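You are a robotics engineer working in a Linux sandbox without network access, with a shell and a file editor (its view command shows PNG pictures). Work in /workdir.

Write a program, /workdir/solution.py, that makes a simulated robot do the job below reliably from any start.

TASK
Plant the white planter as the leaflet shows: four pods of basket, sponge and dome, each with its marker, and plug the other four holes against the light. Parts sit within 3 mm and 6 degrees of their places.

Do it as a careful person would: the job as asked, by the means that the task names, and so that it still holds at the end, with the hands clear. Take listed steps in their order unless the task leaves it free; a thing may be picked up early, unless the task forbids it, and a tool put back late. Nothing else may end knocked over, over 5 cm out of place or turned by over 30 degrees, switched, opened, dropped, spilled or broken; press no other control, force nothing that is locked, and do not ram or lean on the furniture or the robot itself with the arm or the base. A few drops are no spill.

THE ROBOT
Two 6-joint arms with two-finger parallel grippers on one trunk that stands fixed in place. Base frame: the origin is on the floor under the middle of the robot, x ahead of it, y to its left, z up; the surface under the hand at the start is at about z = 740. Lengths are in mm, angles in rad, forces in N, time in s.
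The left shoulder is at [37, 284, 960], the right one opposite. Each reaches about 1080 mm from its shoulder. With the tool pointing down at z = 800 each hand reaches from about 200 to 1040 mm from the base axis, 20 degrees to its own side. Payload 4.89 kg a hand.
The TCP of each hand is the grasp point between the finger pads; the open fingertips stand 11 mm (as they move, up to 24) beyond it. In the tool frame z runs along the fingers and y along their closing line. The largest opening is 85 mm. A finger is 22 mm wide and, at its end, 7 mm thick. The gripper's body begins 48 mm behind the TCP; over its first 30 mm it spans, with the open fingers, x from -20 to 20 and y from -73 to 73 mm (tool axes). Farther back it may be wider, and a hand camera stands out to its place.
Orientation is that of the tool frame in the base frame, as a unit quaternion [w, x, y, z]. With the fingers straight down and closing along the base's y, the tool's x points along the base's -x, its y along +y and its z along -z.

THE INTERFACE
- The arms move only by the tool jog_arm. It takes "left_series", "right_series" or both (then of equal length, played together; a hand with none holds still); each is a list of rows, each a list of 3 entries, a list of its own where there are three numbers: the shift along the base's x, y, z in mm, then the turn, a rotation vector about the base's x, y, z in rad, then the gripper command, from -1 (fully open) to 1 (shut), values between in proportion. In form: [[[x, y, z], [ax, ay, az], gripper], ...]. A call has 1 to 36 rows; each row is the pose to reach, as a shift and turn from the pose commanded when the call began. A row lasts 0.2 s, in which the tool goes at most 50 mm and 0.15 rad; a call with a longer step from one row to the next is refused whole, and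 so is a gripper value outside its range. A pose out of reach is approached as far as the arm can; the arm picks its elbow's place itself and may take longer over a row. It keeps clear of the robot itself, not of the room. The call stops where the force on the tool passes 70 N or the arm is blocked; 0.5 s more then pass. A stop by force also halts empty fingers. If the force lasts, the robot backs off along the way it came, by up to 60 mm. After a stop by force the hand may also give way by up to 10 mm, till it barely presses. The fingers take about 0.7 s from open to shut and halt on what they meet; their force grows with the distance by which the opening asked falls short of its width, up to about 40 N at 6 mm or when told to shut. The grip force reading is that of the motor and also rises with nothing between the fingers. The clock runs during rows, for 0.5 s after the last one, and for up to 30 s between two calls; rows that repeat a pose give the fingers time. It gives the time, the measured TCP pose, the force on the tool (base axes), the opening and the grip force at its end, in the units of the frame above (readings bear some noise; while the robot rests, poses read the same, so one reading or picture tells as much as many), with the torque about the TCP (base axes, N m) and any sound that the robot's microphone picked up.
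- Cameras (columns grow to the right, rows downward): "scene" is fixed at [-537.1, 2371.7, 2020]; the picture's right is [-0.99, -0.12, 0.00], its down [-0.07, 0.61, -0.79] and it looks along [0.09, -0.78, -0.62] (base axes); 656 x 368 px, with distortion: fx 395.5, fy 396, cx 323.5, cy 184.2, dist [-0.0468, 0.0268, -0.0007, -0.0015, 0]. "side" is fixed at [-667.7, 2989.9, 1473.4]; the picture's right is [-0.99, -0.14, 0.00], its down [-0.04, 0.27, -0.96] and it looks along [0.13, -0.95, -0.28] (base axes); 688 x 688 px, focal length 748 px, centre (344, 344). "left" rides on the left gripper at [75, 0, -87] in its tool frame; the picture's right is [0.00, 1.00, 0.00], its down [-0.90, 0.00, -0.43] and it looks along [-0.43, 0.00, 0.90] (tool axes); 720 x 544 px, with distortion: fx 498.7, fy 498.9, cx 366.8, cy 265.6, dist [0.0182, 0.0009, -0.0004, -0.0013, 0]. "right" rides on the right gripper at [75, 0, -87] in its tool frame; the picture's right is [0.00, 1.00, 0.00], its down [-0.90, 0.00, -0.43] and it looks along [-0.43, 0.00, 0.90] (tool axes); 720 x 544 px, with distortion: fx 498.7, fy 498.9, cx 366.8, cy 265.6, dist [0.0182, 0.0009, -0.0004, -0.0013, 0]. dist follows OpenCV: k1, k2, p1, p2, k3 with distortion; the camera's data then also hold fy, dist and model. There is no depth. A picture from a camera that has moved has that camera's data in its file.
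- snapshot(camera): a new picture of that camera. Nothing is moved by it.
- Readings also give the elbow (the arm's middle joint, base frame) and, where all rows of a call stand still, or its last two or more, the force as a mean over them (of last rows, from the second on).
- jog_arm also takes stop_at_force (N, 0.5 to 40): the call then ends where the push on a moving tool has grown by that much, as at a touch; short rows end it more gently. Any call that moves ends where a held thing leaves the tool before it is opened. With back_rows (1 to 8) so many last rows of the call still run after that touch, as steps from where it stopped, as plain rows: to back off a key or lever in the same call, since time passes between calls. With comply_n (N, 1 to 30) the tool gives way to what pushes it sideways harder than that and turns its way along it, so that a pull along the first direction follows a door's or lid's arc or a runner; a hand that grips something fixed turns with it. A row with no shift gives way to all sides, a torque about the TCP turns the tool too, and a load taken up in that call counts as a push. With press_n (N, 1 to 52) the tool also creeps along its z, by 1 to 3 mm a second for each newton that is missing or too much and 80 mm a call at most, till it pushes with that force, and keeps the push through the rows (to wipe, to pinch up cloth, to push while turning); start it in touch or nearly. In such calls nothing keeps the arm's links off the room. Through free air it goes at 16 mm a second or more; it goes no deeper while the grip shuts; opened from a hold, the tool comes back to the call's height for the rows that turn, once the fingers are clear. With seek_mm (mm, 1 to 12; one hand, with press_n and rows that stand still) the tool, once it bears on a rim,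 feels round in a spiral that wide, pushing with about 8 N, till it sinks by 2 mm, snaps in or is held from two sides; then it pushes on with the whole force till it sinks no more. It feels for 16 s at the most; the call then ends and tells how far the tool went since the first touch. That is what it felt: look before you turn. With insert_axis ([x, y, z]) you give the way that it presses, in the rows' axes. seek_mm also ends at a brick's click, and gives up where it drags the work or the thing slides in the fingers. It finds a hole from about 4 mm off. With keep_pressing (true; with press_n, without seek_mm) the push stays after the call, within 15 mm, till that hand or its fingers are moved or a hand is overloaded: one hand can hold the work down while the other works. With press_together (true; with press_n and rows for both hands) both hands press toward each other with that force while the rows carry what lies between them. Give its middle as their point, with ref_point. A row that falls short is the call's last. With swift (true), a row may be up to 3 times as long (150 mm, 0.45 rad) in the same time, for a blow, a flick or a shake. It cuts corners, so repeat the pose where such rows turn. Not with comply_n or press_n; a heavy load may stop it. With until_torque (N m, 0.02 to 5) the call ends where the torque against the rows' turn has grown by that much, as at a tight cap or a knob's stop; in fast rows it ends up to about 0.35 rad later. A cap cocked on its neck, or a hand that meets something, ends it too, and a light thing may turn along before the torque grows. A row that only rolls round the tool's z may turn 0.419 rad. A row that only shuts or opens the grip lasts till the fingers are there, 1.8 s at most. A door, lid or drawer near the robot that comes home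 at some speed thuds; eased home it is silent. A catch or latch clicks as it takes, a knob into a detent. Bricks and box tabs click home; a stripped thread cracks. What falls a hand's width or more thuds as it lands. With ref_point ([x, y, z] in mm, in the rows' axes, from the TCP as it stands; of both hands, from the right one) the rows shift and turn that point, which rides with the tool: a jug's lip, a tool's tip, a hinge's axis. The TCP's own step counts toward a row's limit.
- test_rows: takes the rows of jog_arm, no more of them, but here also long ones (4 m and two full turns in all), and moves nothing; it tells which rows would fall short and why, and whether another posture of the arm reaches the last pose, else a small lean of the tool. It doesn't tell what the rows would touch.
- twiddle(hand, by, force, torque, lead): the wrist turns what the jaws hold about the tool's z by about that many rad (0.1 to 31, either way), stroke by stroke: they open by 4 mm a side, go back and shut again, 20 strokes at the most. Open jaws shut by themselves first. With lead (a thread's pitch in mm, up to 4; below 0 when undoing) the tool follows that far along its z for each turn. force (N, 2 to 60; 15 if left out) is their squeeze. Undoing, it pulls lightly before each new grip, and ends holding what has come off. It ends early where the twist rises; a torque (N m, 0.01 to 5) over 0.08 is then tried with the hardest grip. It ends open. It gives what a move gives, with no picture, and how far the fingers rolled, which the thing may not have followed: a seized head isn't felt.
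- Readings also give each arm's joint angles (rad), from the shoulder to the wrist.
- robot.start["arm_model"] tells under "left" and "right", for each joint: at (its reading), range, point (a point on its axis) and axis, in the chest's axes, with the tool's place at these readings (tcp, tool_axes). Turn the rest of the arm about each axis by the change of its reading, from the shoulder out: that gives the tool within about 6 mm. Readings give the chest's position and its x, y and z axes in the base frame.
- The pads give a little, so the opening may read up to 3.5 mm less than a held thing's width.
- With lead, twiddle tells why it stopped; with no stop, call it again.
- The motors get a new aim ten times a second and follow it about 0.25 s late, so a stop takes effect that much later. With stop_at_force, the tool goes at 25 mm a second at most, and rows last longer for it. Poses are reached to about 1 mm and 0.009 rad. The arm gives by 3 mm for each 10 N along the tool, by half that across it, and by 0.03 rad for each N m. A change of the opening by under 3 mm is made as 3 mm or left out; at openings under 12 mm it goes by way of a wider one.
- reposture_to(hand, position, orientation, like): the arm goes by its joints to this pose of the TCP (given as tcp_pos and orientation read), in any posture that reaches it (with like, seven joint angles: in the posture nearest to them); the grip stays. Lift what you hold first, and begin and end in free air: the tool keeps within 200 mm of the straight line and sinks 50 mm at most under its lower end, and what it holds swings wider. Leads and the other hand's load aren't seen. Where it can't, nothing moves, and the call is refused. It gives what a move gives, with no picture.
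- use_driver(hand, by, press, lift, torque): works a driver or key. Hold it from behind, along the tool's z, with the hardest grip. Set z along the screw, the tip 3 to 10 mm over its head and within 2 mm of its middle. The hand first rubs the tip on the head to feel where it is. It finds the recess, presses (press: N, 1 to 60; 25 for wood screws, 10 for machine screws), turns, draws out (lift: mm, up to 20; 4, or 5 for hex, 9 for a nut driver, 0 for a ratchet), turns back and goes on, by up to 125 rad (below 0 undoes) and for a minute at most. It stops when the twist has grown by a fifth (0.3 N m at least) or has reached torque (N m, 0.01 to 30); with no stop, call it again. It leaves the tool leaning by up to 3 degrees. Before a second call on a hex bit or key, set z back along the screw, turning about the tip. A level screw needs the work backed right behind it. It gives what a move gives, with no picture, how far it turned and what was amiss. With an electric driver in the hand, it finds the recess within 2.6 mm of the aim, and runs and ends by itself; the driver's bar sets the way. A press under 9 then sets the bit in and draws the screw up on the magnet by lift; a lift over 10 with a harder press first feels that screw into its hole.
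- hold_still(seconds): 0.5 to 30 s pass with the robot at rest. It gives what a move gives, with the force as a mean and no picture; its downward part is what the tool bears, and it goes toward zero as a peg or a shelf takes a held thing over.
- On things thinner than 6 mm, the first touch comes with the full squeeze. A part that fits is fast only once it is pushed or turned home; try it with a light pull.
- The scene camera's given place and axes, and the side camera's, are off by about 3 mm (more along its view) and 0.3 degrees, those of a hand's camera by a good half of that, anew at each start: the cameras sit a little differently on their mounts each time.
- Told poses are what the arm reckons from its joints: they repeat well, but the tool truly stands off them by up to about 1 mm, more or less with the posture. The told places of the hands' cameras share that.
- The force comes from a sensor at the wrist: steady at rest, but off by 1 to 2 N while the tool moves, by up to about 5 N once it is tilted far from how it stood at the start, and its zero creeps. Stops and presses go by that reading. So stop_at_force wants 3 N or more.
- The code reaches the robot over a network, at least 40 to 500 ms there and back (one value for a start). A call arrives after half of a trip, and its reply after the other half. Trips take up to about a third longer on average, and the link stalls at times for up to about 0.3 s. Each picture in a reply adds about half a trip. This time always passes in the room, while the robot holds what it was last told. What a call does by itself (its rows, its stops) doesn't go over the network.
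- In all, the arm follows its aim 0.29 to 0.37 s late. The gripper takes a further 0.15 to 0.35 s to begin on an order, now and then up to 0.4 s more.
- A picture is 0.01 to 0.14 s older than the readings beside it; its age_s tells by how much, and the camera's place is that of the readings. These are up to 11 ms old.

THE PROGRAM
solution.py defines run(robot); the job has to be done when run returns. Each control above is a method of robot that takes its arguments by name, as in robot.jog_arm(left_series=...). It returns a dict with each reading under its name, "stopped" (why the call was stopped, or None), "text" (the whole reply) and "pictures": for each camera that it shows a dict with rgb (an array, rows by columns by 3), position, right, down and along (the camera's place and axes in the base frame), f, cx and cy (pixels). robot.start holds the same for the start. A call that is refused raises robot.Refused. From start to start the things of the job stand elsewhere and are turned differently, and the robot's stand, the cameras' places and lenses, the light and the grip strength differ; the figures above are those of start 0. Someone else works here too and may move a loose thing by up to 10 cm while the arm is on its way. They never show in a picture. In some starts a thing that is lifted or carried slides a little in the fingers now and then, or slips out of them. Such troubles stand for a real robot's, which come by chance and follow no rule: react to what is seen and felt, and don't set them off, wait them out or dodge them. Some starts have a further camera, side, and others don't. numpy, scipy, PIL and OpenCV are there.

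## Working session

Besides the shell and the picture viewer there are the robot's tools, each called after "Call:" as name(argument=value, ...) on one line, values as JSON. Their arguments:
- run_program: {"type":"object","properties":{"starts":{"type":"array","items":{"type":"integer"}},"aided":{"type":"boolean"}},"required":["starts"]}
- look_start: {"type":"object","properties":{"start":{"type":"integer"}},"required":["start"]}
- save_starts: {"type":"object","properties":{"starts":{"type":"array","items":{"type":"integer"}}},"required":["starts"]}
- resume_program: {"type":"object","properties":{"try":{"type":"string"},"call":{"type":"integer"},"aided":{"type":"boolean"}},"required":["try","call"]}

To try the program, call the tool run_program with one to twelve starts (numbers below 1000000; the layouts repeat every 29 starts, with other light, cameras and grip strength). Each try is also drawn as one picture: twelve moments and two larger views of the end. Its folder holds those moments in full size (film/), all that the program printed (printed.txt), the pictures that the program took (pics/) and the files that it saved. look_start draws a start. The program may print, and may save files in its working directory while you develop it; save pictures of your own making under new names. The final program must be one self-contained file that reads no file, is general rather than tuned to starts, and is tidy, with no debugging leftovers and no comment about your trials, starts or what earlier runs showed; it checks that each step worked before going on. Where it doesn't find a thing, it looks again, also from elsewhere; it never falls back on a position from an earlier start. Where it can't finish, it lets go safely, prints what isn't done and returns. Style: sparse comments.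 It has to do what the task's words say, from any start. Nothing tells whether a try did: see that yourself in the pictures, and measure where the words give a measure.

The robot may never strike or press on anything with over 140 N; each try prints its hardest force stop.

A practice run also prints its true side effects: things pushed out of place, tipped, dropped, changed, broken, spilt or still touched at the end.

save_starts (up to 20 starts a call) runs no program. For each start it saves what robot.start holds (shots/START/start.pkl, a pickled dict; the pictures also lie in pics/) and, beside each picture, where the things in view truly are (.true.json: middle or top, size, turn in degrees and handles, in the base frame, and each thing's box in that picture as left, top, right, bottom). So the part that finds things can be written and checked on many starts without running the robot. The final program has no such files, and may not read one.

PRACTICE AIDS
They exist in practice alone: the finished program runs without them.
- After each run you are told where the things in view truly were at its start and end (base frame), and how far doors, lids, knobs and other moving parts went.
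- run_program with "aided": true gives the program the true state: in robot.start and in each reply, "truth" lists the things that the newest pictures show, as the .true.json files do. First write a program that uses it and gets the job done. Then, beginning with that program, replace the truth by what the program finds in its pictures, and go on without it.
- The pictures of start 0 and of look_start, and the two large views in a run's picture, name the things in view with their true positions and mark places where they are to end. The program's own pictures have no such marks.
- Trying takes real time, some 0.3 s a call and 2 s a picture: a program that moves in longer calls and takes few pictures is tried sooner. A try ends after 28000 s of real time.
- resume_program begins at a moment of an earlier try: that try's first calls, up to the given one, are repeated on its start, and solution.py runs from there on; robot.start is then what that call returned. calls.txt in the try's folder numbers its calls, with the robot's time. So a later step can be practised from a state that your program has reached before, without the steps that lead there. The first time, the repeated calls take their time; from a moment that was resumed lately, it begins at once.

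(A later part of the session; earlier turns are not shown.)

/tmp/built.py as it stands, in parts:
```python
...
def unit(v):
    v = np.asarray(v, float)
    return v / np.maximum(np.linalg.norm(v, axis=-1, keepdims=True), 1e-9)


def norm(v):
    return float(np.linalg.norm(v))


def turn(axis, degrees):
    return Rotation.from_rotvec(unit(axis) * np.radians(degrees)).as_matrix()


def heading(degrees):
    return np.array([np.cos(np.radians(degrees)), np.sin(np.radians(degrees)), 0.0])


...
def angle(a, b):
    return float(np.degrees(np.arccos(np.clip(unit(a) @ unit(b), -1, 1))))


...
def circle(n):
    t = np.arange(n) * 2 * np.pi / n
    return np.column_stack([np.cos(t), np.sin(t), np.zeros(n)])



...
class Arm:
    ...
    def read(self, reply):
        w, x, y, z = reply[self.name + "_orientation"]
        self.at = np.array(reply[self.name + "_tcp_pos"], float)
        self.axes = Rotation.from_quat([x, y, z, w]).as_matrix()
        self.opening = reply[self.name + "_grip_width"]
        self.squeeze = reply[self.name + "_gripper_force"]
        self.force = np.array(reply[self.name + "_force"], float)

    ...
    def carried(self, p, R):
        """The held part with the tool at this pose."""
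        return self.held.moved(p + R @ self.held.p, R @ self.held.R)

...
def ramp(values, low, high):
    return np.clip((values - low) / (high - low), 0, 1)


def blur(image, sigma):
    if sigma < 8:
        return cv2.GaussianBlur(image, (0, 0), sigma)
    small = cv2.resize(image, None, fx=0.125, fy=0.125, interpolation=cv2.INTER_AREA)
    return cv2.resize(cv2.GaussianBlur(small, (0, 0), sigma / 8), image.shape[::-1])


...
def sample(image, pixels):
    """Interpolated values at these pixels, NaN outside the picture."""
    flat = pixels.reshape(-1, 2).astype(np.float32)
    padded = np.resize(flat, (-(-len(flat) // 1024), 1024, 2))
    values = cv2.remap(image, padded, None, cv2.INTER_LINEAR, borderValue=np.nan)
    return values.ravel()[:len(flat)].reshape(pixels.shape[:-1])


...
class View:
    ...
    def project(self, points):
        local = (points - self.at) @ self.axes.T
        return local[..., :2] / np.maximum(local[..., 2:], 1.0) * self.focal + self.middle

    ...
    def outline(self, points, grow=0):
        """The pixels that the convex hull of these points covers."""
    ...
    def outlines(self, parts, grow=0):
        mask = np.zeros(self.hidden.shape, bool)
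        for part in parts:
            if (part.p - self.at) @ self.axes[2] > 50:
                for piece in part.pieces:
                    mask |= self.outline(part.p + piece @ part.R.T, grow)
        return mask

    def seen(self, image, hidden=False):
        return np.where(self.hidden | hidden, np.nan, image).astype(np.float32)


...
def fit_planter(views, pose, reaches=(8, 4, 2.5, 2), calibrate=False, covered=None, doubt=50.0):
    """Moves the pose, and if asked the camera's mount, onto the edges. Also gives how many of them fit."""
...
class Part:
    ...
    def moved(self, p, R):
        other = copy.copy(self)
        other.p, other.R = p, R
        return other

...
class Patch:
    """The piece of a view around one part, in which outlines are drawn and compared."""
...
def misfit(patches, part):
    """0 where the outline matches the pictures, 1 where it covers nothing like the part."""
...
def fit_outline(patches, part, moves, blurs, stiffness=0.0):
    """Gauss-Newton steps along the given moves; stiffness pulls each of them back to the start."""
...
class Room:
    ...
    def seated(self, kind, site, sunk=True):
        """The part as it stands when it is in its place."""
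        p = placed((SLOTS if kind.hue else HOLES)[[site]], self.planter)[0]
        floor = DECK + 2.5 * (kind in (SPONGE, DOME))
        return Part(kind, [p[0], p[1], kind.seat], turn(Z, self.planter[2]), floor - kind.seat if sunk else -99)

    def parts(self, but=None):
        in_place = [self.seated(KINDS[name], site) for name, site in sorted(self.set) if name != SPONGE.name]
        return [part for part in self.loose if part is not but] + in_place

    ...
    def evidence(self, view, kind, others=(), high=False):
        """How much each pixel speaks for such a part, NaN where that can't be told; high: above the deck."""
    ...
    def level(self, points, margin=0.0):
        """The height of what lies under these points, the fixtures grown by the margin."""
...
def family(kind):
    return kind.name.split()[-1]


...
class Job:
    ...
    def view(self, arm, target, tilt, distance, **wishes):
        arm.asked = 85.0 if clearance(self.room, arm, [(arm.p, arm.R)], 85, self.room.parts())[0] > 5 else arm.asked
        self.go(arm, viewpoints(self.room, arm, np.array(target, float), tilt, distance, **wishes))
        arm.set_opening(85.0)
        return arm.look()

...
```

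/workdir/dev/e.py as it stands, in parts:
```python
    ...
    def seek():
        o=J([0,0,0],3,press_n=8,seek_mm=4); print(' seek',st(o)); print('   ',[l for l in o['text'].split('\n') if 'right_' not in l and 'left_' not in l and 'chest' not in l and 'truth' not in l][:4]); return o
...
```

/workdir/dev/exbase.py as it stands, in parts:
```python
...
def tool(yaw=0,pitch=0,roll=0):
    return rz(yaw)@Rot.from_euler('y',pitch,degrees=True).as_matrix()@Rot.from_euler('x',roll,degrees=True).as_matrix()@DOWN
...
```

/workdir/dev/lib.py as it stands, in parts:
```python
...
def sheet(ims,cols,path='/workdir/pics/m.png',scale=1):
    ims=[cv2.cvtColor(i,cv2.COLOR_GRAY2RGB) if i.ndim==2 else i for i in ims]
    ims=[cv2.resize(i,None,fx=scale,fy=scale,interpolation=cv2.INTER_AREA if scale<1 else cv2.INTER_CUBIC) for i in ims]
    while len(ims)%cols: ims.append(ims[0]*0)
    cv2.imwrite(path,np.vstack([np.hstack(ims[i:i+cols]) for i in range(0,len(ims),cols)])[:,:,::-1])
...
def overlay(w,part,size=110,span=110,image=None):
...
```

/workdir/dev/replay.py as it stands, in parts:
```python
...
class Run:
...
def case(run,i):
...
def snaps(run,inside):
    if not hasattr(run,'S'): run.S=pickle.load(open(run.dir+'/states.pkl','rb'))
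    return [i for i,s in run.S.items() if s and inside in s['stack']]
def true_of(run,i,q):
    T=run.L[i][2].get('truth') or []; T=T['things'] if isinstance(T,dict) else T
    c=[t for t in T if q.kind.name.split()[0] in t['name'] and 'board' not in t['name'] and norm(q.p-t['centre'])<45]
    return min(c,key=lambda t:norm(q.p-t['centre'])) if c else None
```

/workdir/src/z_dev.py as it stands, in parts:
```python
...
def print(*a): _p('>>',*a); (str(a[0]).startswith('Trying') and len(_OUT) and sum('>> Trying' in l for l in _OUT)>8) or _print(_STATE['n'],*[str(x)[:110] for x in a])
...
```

```bash
cd /workdir
cd dev; cat > t16.py <<'E'
from replay import *
def measure(j,arm,view,grip,stiff):
    room,(at,axes)=j.room,view.tool
    part=arm.carried(at,axes)
    im=room.evidence(view,part.kind,room.parts(),room.level(part.p)==DECK)
    if part.kind.hue: im=np.maximum(im,ramp(np.hypot(view.paler,view.green),.18,.36))
    patch=[Patch(view,im,part,160)]
    swing=axes[:,1]/25; ahead=unit(np.cross(axes[:,1],Z))
    moves=np.array([[*-Z,0,0,0],[*ahead,0,0,0],[*axes[:,1],0,0,0],[*np.cross(swing,-grip.height*part.axis),*swing]])
    q=fit_outline(patch,part,moves,(2.5,2,1.2,.8,.6,.6),stiffness=np.array(stiff))
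    return part,q,misfit(patch,q),im
ims=[]
for name in sys.argv[1:]:
    run=Run(name)
    for i in snaps(run,'insert'):
        if run.L[i+1][0]!='jog_arm' or not any(run.S[i]['arms'][a][2] for a in('left','right')): continue
        j,arm,v=case(run,i)
        if j.room.level(arm.carried(*v.tool).p)==DECK: continue
        g=GRIPS[family(arm.held.kind)][0]; out=[]
        for stiff in ([.05,8,3,6],[.05,30,3,30]):
            if arm.held.kind.hue: stiff=[.05,stiff[1],3,stiff[3]/6]
            p,q,m,im=measure(j,arm,v,g,stiff)
            t=true_of(run,i,p)
            if t: out.append('%s r%.1f m%.2f'%(((q.p-t['centre'])@v.tool[1]).round(1),angle(q.axis,p.axis),m))
        if t: print(i,p.kind.name[:6],'prior',((p.p-t['centre'])@v.tool[1]).round(1),' | '.join(out))
        ims.append(overlay(v,q,150,70,im))
sheet(ims,9)
E
python t16.py 022_start0 022_start1
```

```text
50 basket prior [-0.5  0.1  0.4] [-1.1 -0.4  3.4] r0.3 m0.11 | [-0.6 -0.5  2.6] r0.0 m0.11
70 basket prior [-0.8  0.3 -0.2] [-0.9  0.   0.6] r0.3 m0.05 | [-0.8  0.1  0.5] r0.0 m0.05
90 basket prior [-1.  -0.5 -0.1] [-1.3 -0.8  0.9] r0.1 m0.13 | [-1.1 -0.8  0.6] r0.0 m0.13
134 sponge prior [ 0.7 -0.1 -0. ] [ 0.6 -0.1 -2.3] r0.3 m0.11 | [ 0.7 -0.1 -2.5] r0.1 m0.11
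177 sponge prior [-0.8  0.1 -0.4] [-0.7  0.  -0.2] r0.0 m0.03 | [-0.7  0.  -0.2] r0.0 m0.03
198 sponge prior [-0.7 -0.  -0.7] [-0.9 -0.4 -0.9] r0.1 m0.10 | [-0.9 -0.4 -0.9] r0.0 m0.10
222 dome prior [-0.4  0.2 -0.4] [-0.3  0.4 -1.6] r0.0 m0.19 | [-0.4  0.3 -1.5] r0.0 m0.19
268 dome prior [-1.1 -0.1  0.1] [-0.9  0.2 -0.8] r0.1 m0.17 | [-1.   0.2 -0.6] r0.0 m0.17
288 dome prior [ 0.2 -0.3  0.1] [ 0.2 -0.1 -1.2] r0.0 m0.18 | [ 0.2 -0.1 -1.2] r0.0 m0.18
307 dome prior [ 0.6 -0.3 -0.3] [ 0.6 -0.1 -1.5] r0.0 m0.22 | [ 0.6 -0.1 -1.5] r0.0 m0.22
332 plug prior [-0.2  0.  -0.2] [-0.2  0.1 -0.5] r0.0 m0.03 | [-0.2  0.1 -0.5] r0.0 m0.03
376 plug prior [0.9 0.3 0. ] [ 0.8  0.4 -3.5] r0.0 m0.04 | [ 0.9  0.4 -3.6] r0.0 m0.04
397 plug prior [-0.7 -0.5 -0.2] [-0.7 -0.4 -0.8] r0.0 m0.03 | [-0.7 -0.4 -0.8] r0.0 m0.03
404 plug prior [ 0.   0.1 -4.9] [ 0.1  0.2 -0.4] r0.0 m0.03 | [ 0.   0.2 -0.4] r0.0 m0.03
411 plug prior [-0.2 -0.3 -4.8] [-0.1 -0.2 -0.4] r0.0 m0.03 | [-0.2 -0.2 -0.4] r0.0 m0.03
439 plug prior [ 0.1  0.1 -0.2] [ 0.1  0.2 -0.3] r0.0 m0.03 | [ 0.1  0.2 -0.3] r0.0 m0.03
459 plug prior [-0.3  0.1  0.5] [-0.4  0.2 -0. ] r0.1 m0.03 | [-0.4  0.2 -0. ] r0.0 m0.03
485 basil  prior [-0.1 -0.3 -0. ] [-0.5 -0.2  0.2] r0.6 m0.12 | [-0.3 -0.2 -0.4] r0.3 m0.11
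506 dill m prior [-0.1  0.3 -0. ] [-0.5  0.2  1.6] r0.7 m0.26 | [-0.2  0.1  0.7] r0.2 m0.27
527 thyme  prior [-0.4 -0.4 -0.3] [-0.8 -0.4 -1.1] r0.6 m0.11 | [-0.5 -0.4 -2.7] r0.1 m0.11
548 mint m prior [ 0.4 -0.3  0.2] [-0.1 -0.4  1.7] r0.8 m0.21 | [ 0.1 -0.3  1.6] r0.5 m0.21
50 basket prior [1.1 0.3 0.2] [0.8 0.  1.1] r0.0 m0.11 | [1.  0.  0.8] r0.0 m0.11
70 basket prior [ 0.8  0.4 -0.1] [0.3 0.1 0.6] r0.1 m0.15 | [0.6 0.  0.1] r0.0 m0.15
112 basket prior [ 0.8  0.4 -1.1] [-0.5  0.   0.5] r0.0 m0.03 | [-0.2  0.  -0.1] r0.0 m0.04
137 sponge prior [ 0.4 -0.2  0.3] [ 0.4 -0.6 -1. ] r0.2 m0.40 | [ 0.4 -0.5 -1. ] r0.0 m0.40
157 sponge prior [ 1.5  0.9 -0.1] [ 1.2  0.8 -2. ] r0.6 m0.33 | [ 1.4  0.8 -2.1] r0.1 m0.33
389 dome prior [ 0.5 -0.1 -0.4] [ 0.5 -0.2 -1.1] r0.0 m0.14 | [ 0.5 -0.2 -1.1] r0.0 m0.14
436 dome prior [1.  0.1 2.4] [ 1.   0.1 -0.9] r0.0 m0.13 | [ 1.   0.1 -0.9] r0.0 m0.13
481 dome prior [ 1.  -0.2  0.1] [ 0.9 -0.2 -1.1] r0.0 m0.23 | [ 0.9 -0.2 -1.1] r0.0 m0.23
530 dome prior [-0.3 -0.2  0.1] [-0.2 -0.3  0.2] r0.1 m0.23 | [-0.3 -0.3  0.3] r0.0 m0.23
555 plug prior [-0.2  0.1  0.2] [-0.2  0.   0.6] r0.0 m0.03 | [-0.2  0.   0.6] r0.0 m0.03
577 plug prior [-0.3  0.4 -0. ] [-0.3  0.3  1. ] r0.0 m0.02 | [-0.3  0.3  1.1] r0.0 m0.02
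598 plug prior [-0.3  0.   0.2] [-0.3  0.   0.4] r0.0 m0.06 | [-0.3 -0.   0.4] r0.0 m0.06
618 plug prior [0.2 0.3 0.3] [0.2 0.3 0.3] r0.0 m0.03 | [0.2 0.3 0.2] r0.0 m0.03
646 basil  prior [ 0.  -0.2  0.4] [-0.1 -0.5  1.4] r0.3 m0.08 | [ 0.  -0.5  1.2] r0.1 m0.08
669 dill m prior [-0.1 -0.2  0.1] [-0.5 -0.2  2.9] r0.7 m0.31 | [-0.2 -0.2  1.1] r0.2 m0.32
691 thyme  prior [0.2 0.6 0.1] [-0.1  0.5 -0.3] r0.5 m0.09 | [ 0.1  0.5 -0.7] r0.2 m0.08
713 mint m prior [ 1.  -0.1 -0.3] [ 0.7 -0.2 -1.1] r0.6 m1.00 | [ 0.9 -0.2 -1.2] r0.3 m1.00
```

View /workdir/pics/m.png

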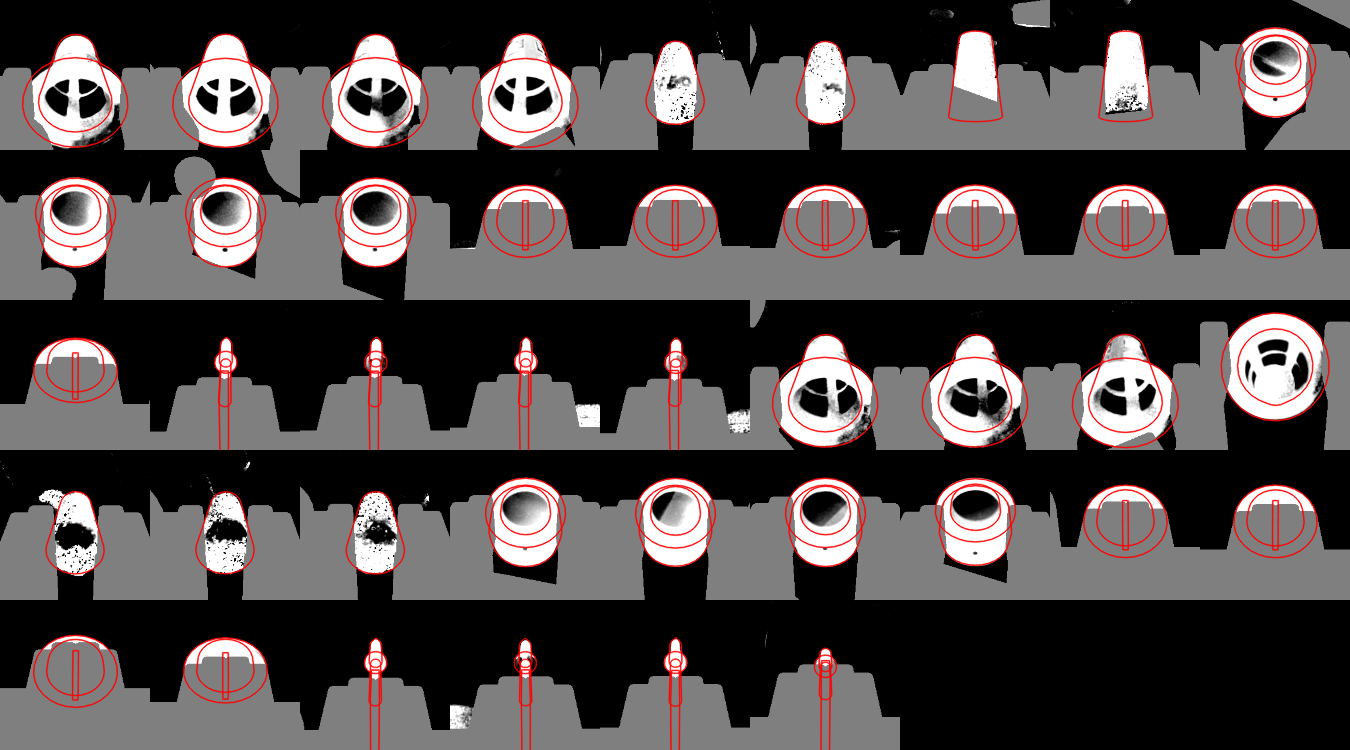

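```bash
cd /workdir/dev; cat > t17.py <<'E'
from replay import *
def outline_edges(view,part,hidden,dbg=None):
    mask=view.outlines([part]).astype(np.float32)
    down,right=np.gradient(blur(mask,1.5))
    rows,columns=np.nonzero(mask-cv2.erode(mask,np.ones((3,3))))
    normals=-unit(np.column_stack([right[rows,columns],down[rows,columns]]))
    steps=np.arange(-1.5,4.6,.5)
    lines=np.column_stack([columns,rows])[:,None]+normals[:,None]*steps[:,None]*view.focal[0]/norm(part.p-view.at)
    slope=np.sqrt(sum(np.gradient(sample(view.seen(im,hidden),lines),steps,axis=1)**2 for im in(view.light,blur(view.pale,1),blur(view.green,1))))
    ok=np.isfinite(slope).all(axis=1); slope=slope[ok]
    near,far=slope[:,:7].max(axis=1),slope[:,8:].max(axis=1)
    good=(near>TH)&(near>1.0*far)
    if dbg is not None:
        im=(255*(view.rgb/255)**.6).astype(np.uint8).copy(); im[rows[ok],columns[ok]]=np.where(good[:,None],[0,255,0],[255,0,0])
        px=view.project(part.p); sc=130/(80*view.focal[0]/norm(part.p-view.at)); dbg.append(cv2.warpAffine(im,np.column_stack([np.eye(2),-(px-65/sc)])*sc,(130,130)))
    return good.mean() if len(good)>30 else np.nan
TH=0.07
ims=[]
for name in sys.argv[1:]:
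    run=Run(name); prev=set()
    for i in snaps(run,'insert'):
        s=run.S[i]
        new=s['set']-prev; prev=set(s['set'])
        if not new: continue
        (n,site),=new; kind=KINDS[n]
        if kind is SPONGE: continue
        j,arm,v=case(run,i); p=j.room.seated(kind,site)
        f=lambda q,d=None: outline_edges(v,q,False,d)
        base=np.array([*p.p[:2],DECK])
        neg=[f(p.moved(p.p+3.5*heading(a),p.R)) for a in(0,90,180,270)]+[f(p.moved(p.p+6*Z,p.R))]+[f(p.moved(base+3*Z+turn(heading(a),13)@(p.p-base),turn(heading(a),13)@p.R)) for a in(0,90,180,270)]
        print(i,n[:6],'%.2f'%f(p,ims),np.round(neg,2))
sheet(ims,8)
E
python t17.py 022_start0 022_start1
```

```text
57 basket 1.00 [0.59 0.46 0.5  0.67 0.85 0.96 0.85 0.99 0.91]
77 basket 1.00 [0.55 0.6  0.61 0.65 0.77 0.83 0.78 0.9  0.88]
97 basket 1.00 [0.52 0.6  0.64 0.67 0.8  0.92 0.79 0.95 0.89]
117 basket 1.00 [0.65 0.48 0.34 0.53 0.83 0.89 0.91 0.91 0.91]
229 dome 1.00 [0.47 0.52 0.71 0.55 0.52 0.69 0.44 0.55 0.96]
275 dome 0.97 [0.57 0.54 0.45 0.56 0.76 0.71 0.51 0.68 0.78]
295 dome 0.93 [0.45 0.59 0.47 0.58 0.61 0.75 0.45 0.64 0.76]
314 dome 0.95 [0.47 0.43 0.52 0.61 0.57 0.79 0.43 0.55 0.91]
339 plug 1.00 [0.41 0.68 0.63 0.56 0.95 1.   0.85 0.76 0.98]
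383 plug 0.89 [0.45 0.99 0.43 0.49 1.   1.   1.   0.88 1.  ]
446 plug 1.00 [0.53 0.58 0.45 0.74 0.9  1.   0.98 0.81 1.  ]
466 plug 1.00 [0.53 0.63 0.48 0.64 0.52 0.87 0.79 0.65 0.88]
492 basil  0.77 [0.76 0.83 0.6  0.87 0.74 0.65 0.3  0.64 0.35]
513 dill m 0.77 [0.77 0.81 0.69 0.87 0.72 0.65 0.28 0.62 0.32]
534 thyme  0.79 [0.57 0.9  0.68 0.9  0.78 0.69 0.27 0.63 0.38]
555 mint m 0.79 [0.7  0.83 0.57 0.9  0.73 0.69 0.35 0.62 0.28]
57 basket 1.00 [0.46 0.61 0.89 0.52 0.52 0.64 0.68 0.7  0.85]
77 basket 1.00 [0.58 0.66 0.51 0.55 0.76 0.81 0.76 0.91 0.91]
97 basket 1.00 [0.66 0.63 0.38 0.51 0.73 0.8  0.8  0.9  0.89]
119 basket 1.00 [0.33 0.52 0.48 0.44 0.71 0.82 0.84 0.83 0.96]
396 dome 0.99 [0.4  0.4  0.73 0.6  0.43 0.75 0.4  0.47 0.98]
443 dome 0.69 [0.49 0.37 0.76 0.49 0.37 0.56 0.38 0.33 0.72]
488 dome 0.93 [0.5  0.42 0.71 0.6  0.36 0.68 0.45 0.39 0.93]
537 dome 0.60 [0.33 0.26 0.81 0.5  0.33 0.47 0.48 0.41 0.66]
562 plug 0.98 [0.38 0.4  0.44 0.82 0.69 0.85 0.82 0.66 0.88]
584 plug 1.00 [0.55 0.38 0.4  0.78 0.71 0.87 0.96 0.65 0.78]
605 plug 1.00 [0.57 0.44 0.5  0.79 0.7  0.92 1.   0.69 0.96]
625 plug 1.00 [0.59 0.5  0.41 0.75 0.49 0.86 0.87 0.62 0.76]
653 basil  0.78 [0.64 0.8  0.54 0.88 0.77 0.39 0.31 0.53 0.36]
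676 dill m 0.75 [0.71 0.82 0.59 0.85 0.74 0.62 0.32 0.55 0.27]
698 thyme  0.80 [0.56 0.82 0.58 0.9  0.76 0.41 0.35 0.57 0.38]
720 mint m 0.72 [0.57 0.79 0.68 0.86 0.66 0.32 0.23 0.43 0.28]
```

View /workdir/pics/m.png

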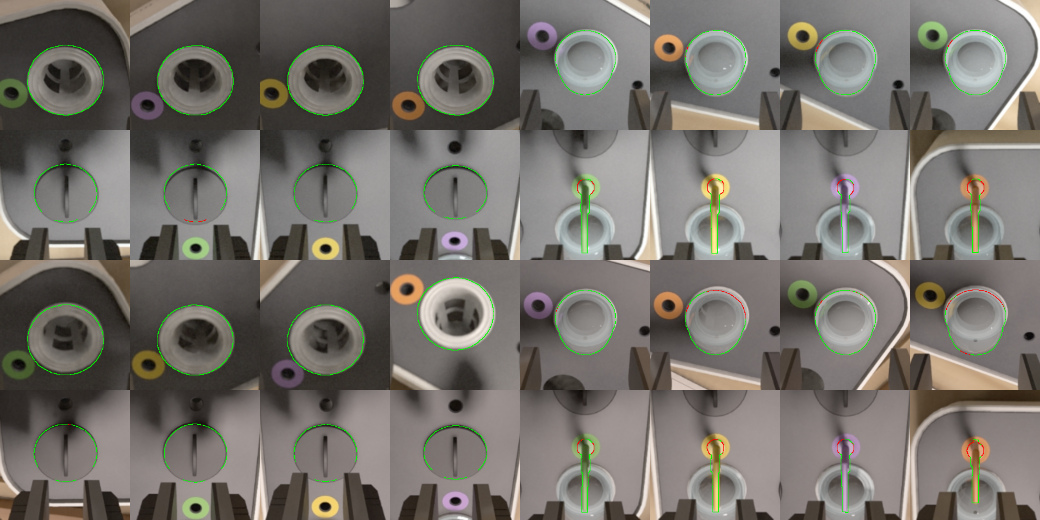

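```bash
cd /workdir/dev; cat > t17.py <<'E'
from replay import *
def edge_share(views,part,others,dbg=None):
    steps=np.arange(-3,3.1,.4); shifts=np.vstack([np.zeros(3),.8*circle(6),1.5*circle(10)]); hits=[]
    for view in views:
        mask=view.outlines([part]).astype(np.float32)
        down,right=np.gradient(blur(mask,1.5))
        rows,columns=np.nonzero(mask-cv2.erode(mask,np.ones((3,3))))
        outward=-unit(np.column_stack([right[rows,columns],down[rows,columns]]))
        scale=view.focal[0]/norm(part.p-view.at)
        lines=np.column_stack([columns,rows])[:,None]+outward[:,None]*steps[:,None]*scale
        hidden=view.outlines([o for o in others if norm(o.p-view.at)<norm(part.p-view.at)],grow=2)
        slope=np.sqrt(sum(np.gradient(sample(view.seen(im,hidden),lines),steps,axis=1)**2 for im in(view.light,view.pale,view.green)))
        ok=np.isfinite(slope).all(axis=1); slope=slope[ok]
        expected=outward[ok]@(view.project(part.p+shifts)-view.project(part.p)).T/scale
        h=(abs(steps[slope.argmax(axis=1),None]-expected)<TOL)&(slope.max(axis=1)>TH)[:,None]
        hits.append(h)
        if dbg is not None:
            im=(255*(view.rgb/255)**.6).astype(np.uint8).copy(); im[rows[ok],columns[ok]]=np.where(h[:,:1],[0,255,0],[255,0,0])
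            px=view.project(part.p); sc=110/(80*scale); dbg.append(cv2.warpAffine(im,np.column_stack([np.eye(2),-(px-55/sc)])*sc,(110,110)))
    hits=np.vstack(hits)
    return hits.mean(axis=0).max() if len(hits)>40 else np.nan
TH=0.04;TOL=1.1
ims=[]
for name in sys.argv[1:]:
    run=Run(name); I=snaps(run,'inspect')
    for st,(a,b) in enumerate(zip(I[::2],I[1::2])):
        if st==1: continue
        j,arm,v=case(run,a); j,arm,w=case(run,b); V=[v,w]; room=j.room
        room.planter=fit_planter(V,room.planter,(4,2.5,2),covered=[x.outlines(room.parts(),grow=4) for x in V],doubt=1.)[0]
        for n,site in sorted(room.set):
            kind=KINDS[n]
            if family(kind)!=['basket','','dome','plug','marker'][st]: continue
            p=room.seated(kind,site); others=[o for o in room.parts() if norm(o.p[:2]-p.p[:2])>5]
            if kind is DOME: p.pieces=p.pieces[-1:]
            f=lambda q,d=None: edge_share(V,q,others,d)
            base=np.array([*p.p[:2],DECK])
            neg=[f(p.moved(p.p+4*heading(a),p.R)) for a in(0,90,180,270)]+[f(p.moved(p.p+6*Z,p.R))]+[f(p.moved(base+3*Z+turn(heading(a),13)@(p.p-base),turn(heading(a),13)@p.R)) for a in(0,90,180,270)]
            print(a,n[:6],'%.2f'%f(p,ims),np.round(neg,2))
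sheet(ims,12)
E
python t17.py 022_start0 022_start1
```

```text
119 basket 0.88 [0.28 0.38 0.25 0.31 0.31 0.47 0.64 0.69 0.41]
119 basket 0.97 [0.29 0.37 0.36 0.33 0.19 0.5  0.52 0.64 0.56]
119 basket 0.93 [0.25 0.31 0.43 0.29 0.34 0.58 0.57 0.69 0.62]
119 basket 0.97 [0.34 0.29 0.33 0.39 0.31 0.6  0.5  0.61 0.52]
316 dome 0.47 [0.36 0.43 0.32 0.29 0.39 0.43 0.29 0.39 0.49]
316 dome 0.51 [0.4  0.38 0.43 0.37 0.36 0.36 0.33 0.38 0.4 ]
316 dome 0.50 [0.39 0.36 0.34 0.48 0.35 0.34 0.37 0.38 0.42]
316 dome 0.57 [0.4  0.26 0.3  0.42 0.34 0.34 0.26 0.37 0.47]
469 plug 0.73 [0.21 0.4  0.69 0.34 0.16 0.53 0.52 0.48 0.49]
469 plug 0.84 [0.31 0.66 0.4  0.27 0.39 0.66 0.57 0.51 0.62]
469 plug 0.84 [0.28 0.34 0.56 0.44 0.2  0.54 0.58 0.56 0.55]
469 plug 0.80 [0.3  0.33 0.7  0.33 0.45 0.58 0.56 0.66 0.68]
558 basil  0.76 [0.39 0.58 0.42 0.57 0.35 0.31 0.31 0.32 0.39]
558 dill m 0.53 [0.35 0.34 0.39 0.39 0.37 0.23 0.29 0.28 0.25]
558 mint m 0.74 [0.41 0.47 0.49 0.53 0.47 0.25 0.33 0.3  0.37]
558 thyme  0.79 [0.23 0.48 0.33 0.54 0.38 0.23 0.2  0.38 0.38]
121 basket 0.94 [0.3  0.46 0.41 0.32 0.26 0.49 0.67 0.51 0.45]
121 basket 0.96 [0.36 0.43 0.24 0.31 0.23 0.5  0.49 0.61 0.52]
121 basket 0.96 [0.46 0.3  0.27 0.3  0.46 0.67 0.57 0.71 0.57]
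121 basket 0.98 [0.2  0.39 0.51 0.33 0.19 0.48 0.52 0.49 0.55]
539 dome 0.47 [0.25 0.49 0.28 0.38 0.37 0.37 0.29 0.51 0.58]
539 dome 0.57 [0.36 0.35 0.35 0.35 0.31 0.37 0.26 0.33 0.49]
539 dome 0.45 [0.38 0.32 0.39 0.36 0.35 0.36 0.35 0.32 0.33]
539 dome 0.58 [0.42 0.3  0.33 0.41 0.34 0.3  0.26 0.35 0.46]
628 plug 0.79 [0.23 0.35 0.44 0.44 0.26 0.61 0.47 0.6  0.61]
628 plug 0.89 [0.37 0.27 0.27 0.45 0.56 0.65 0.52 0.76 0.73]
628 plug 0.83 [0.27 0.42 0.5  0.35 0.21 0.56 0.54 0.57 0.53]
628 plug 0.92 [0.33 0.41 0.39 0.34 0.52 0.61 0.53 0.64 0.72]
723 basil  0.79 [0.3  0.51 0.5  0.5  0.35 0.29 0.3  0.22 0.29]
723 dill m 0.64 [0.3  0.44 0.36 0.44 0.38 0.27 0.26 0.26 0.33]
723 mint m 0.71 [0.34 0.41 0.35 0.39 0.43 0.23 0.38 0.23 0.29]
723 thyme  0.82 [0.28 0.51 0.37 0.55 0.42 0.32 0.33 0.21 0.31]
```

View /workdir/pics/m.png

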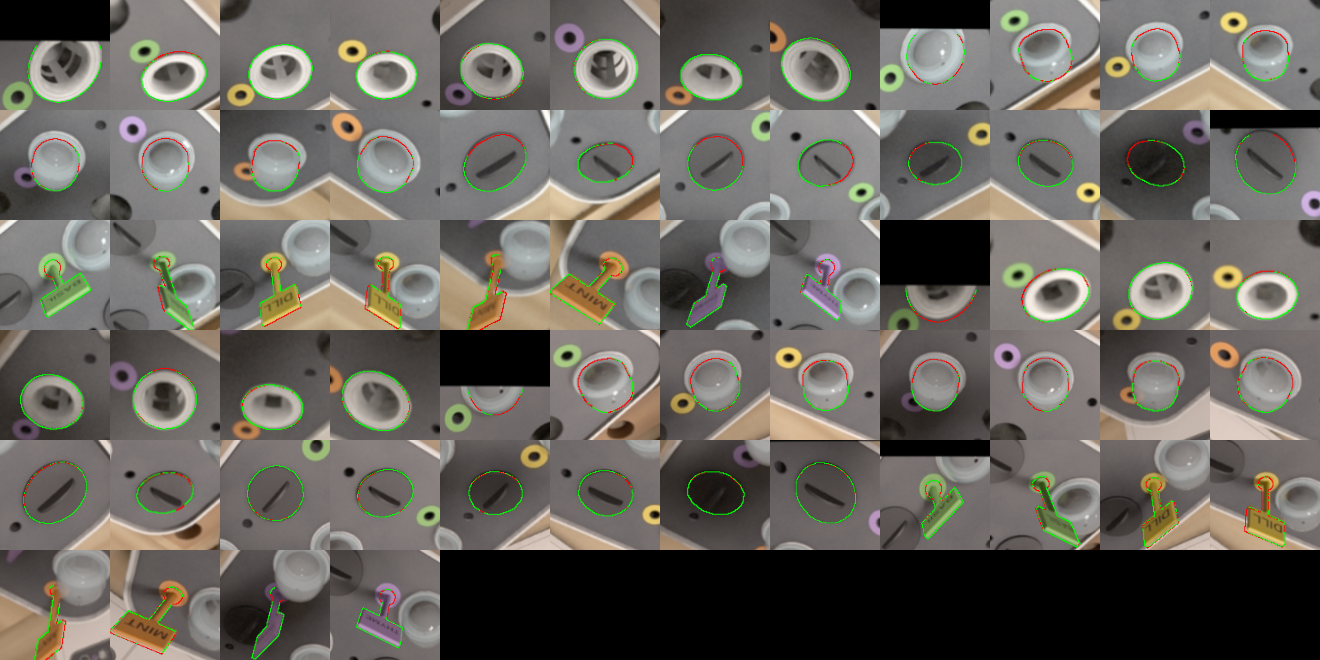

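```bash
cd /workdir/dev; python - <<'E'
s=open('t17.py').read()
s=s.replace("def edge_share(views,part,others,dbg=None):","def edge_share(views,part,others,foot,dbg=None):")
s=s.replace("        ok=np.isfinite(slope).all(axis=1);","        ok=np.isfinite(slope).all(axis=1)\n        if foot is not None: ok&=~view.outline(foot)[rows,columns]\n        pass;")
s=s.replace("            if kind is DOME: p.pieces=p.pieces[-1:]\n","            foot=np.array([*p.p[:2],DECK+2])+RING*(10 if kind.hue else 23.5) if kind is DOME or kind.hue else None\n            if kind in(BASKET,PLUG): continue\n")
s=s.replace("edge_share(V,q,others,d)","edge_share(V,q,others,foot,d)").replace("1.5*circle(10)])","1.5*circle(10)])*(1.5 if part.kind.hue else 1)")
open('t17.py','w').write(s)
E
python t17.py 022_start0 022_start1
```

```text
316 dome 0.48 [0.15 0.38 0.31 0.2  0.35 0.49 0.17 0.35 0.38]
316 dome 0.99 [0.31 0.63 0.42 0.31 0.3  0.37 0.33 0.46 0.67]
316 dome 0.88 [0.29 0.32 0.51 0.66 0.18 0.32 0.27 0.35 0.87]
316 dome 0.98 [0.22 0.35 0.3  0.56 0.27 0.36 0.27 0.47 0.83]
558 basil  0.88 [0.6  0.66 0.52 0.59 0.66 0.5  0.33 0.41 0.48]
558 dill m 0.54 [0.31 0.52 0.42 0.38 0.36 0.31 0.34 0.38 0.34]
558 mint m 0.77 [0.39 0.51 0.52 0.55 0.44 0.3  0.35 0.43 0.31]
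558 thyme  0.93 [0.39 0.58 0.46 0.59 0.6  0.42 0.33 0.44 0.43]
539 dome 0.70 [0.07 0.58 0.36 0.46 0.23 0.5  0.2  0.49 0.55]
539 dome 1.00 [0.27 0.3  0.72 0.38 0.19 0.37 0.32 0.22 0.72]
539 dome 0.84 [0.25 0.17 0.55 0.33 0.17 0.36 0.23 0.36 0.72]
539 dome 0.97 [0.29 0.42 0.54 0.32 0.28 0.26 0.28 0.4  0.74]
723 basil  0.89 [0.32 0.59 0.54 0.6  0.63 0.35 0.28 0.3  0.5 ]
723 dill m 0.73 [0.4  0.61 0.54 0.48 0.41 0.33 0.3  0.31 0.33]
723 mint m 0.69 [0.46 0.6  0.5  0.42 0.43 0.28 0.39 0.22 0.3 ]
723 thyme  0.97 [0.41 0.61 0.51 0.57 0.56 0.35 0.39 0.41 0.41]
```

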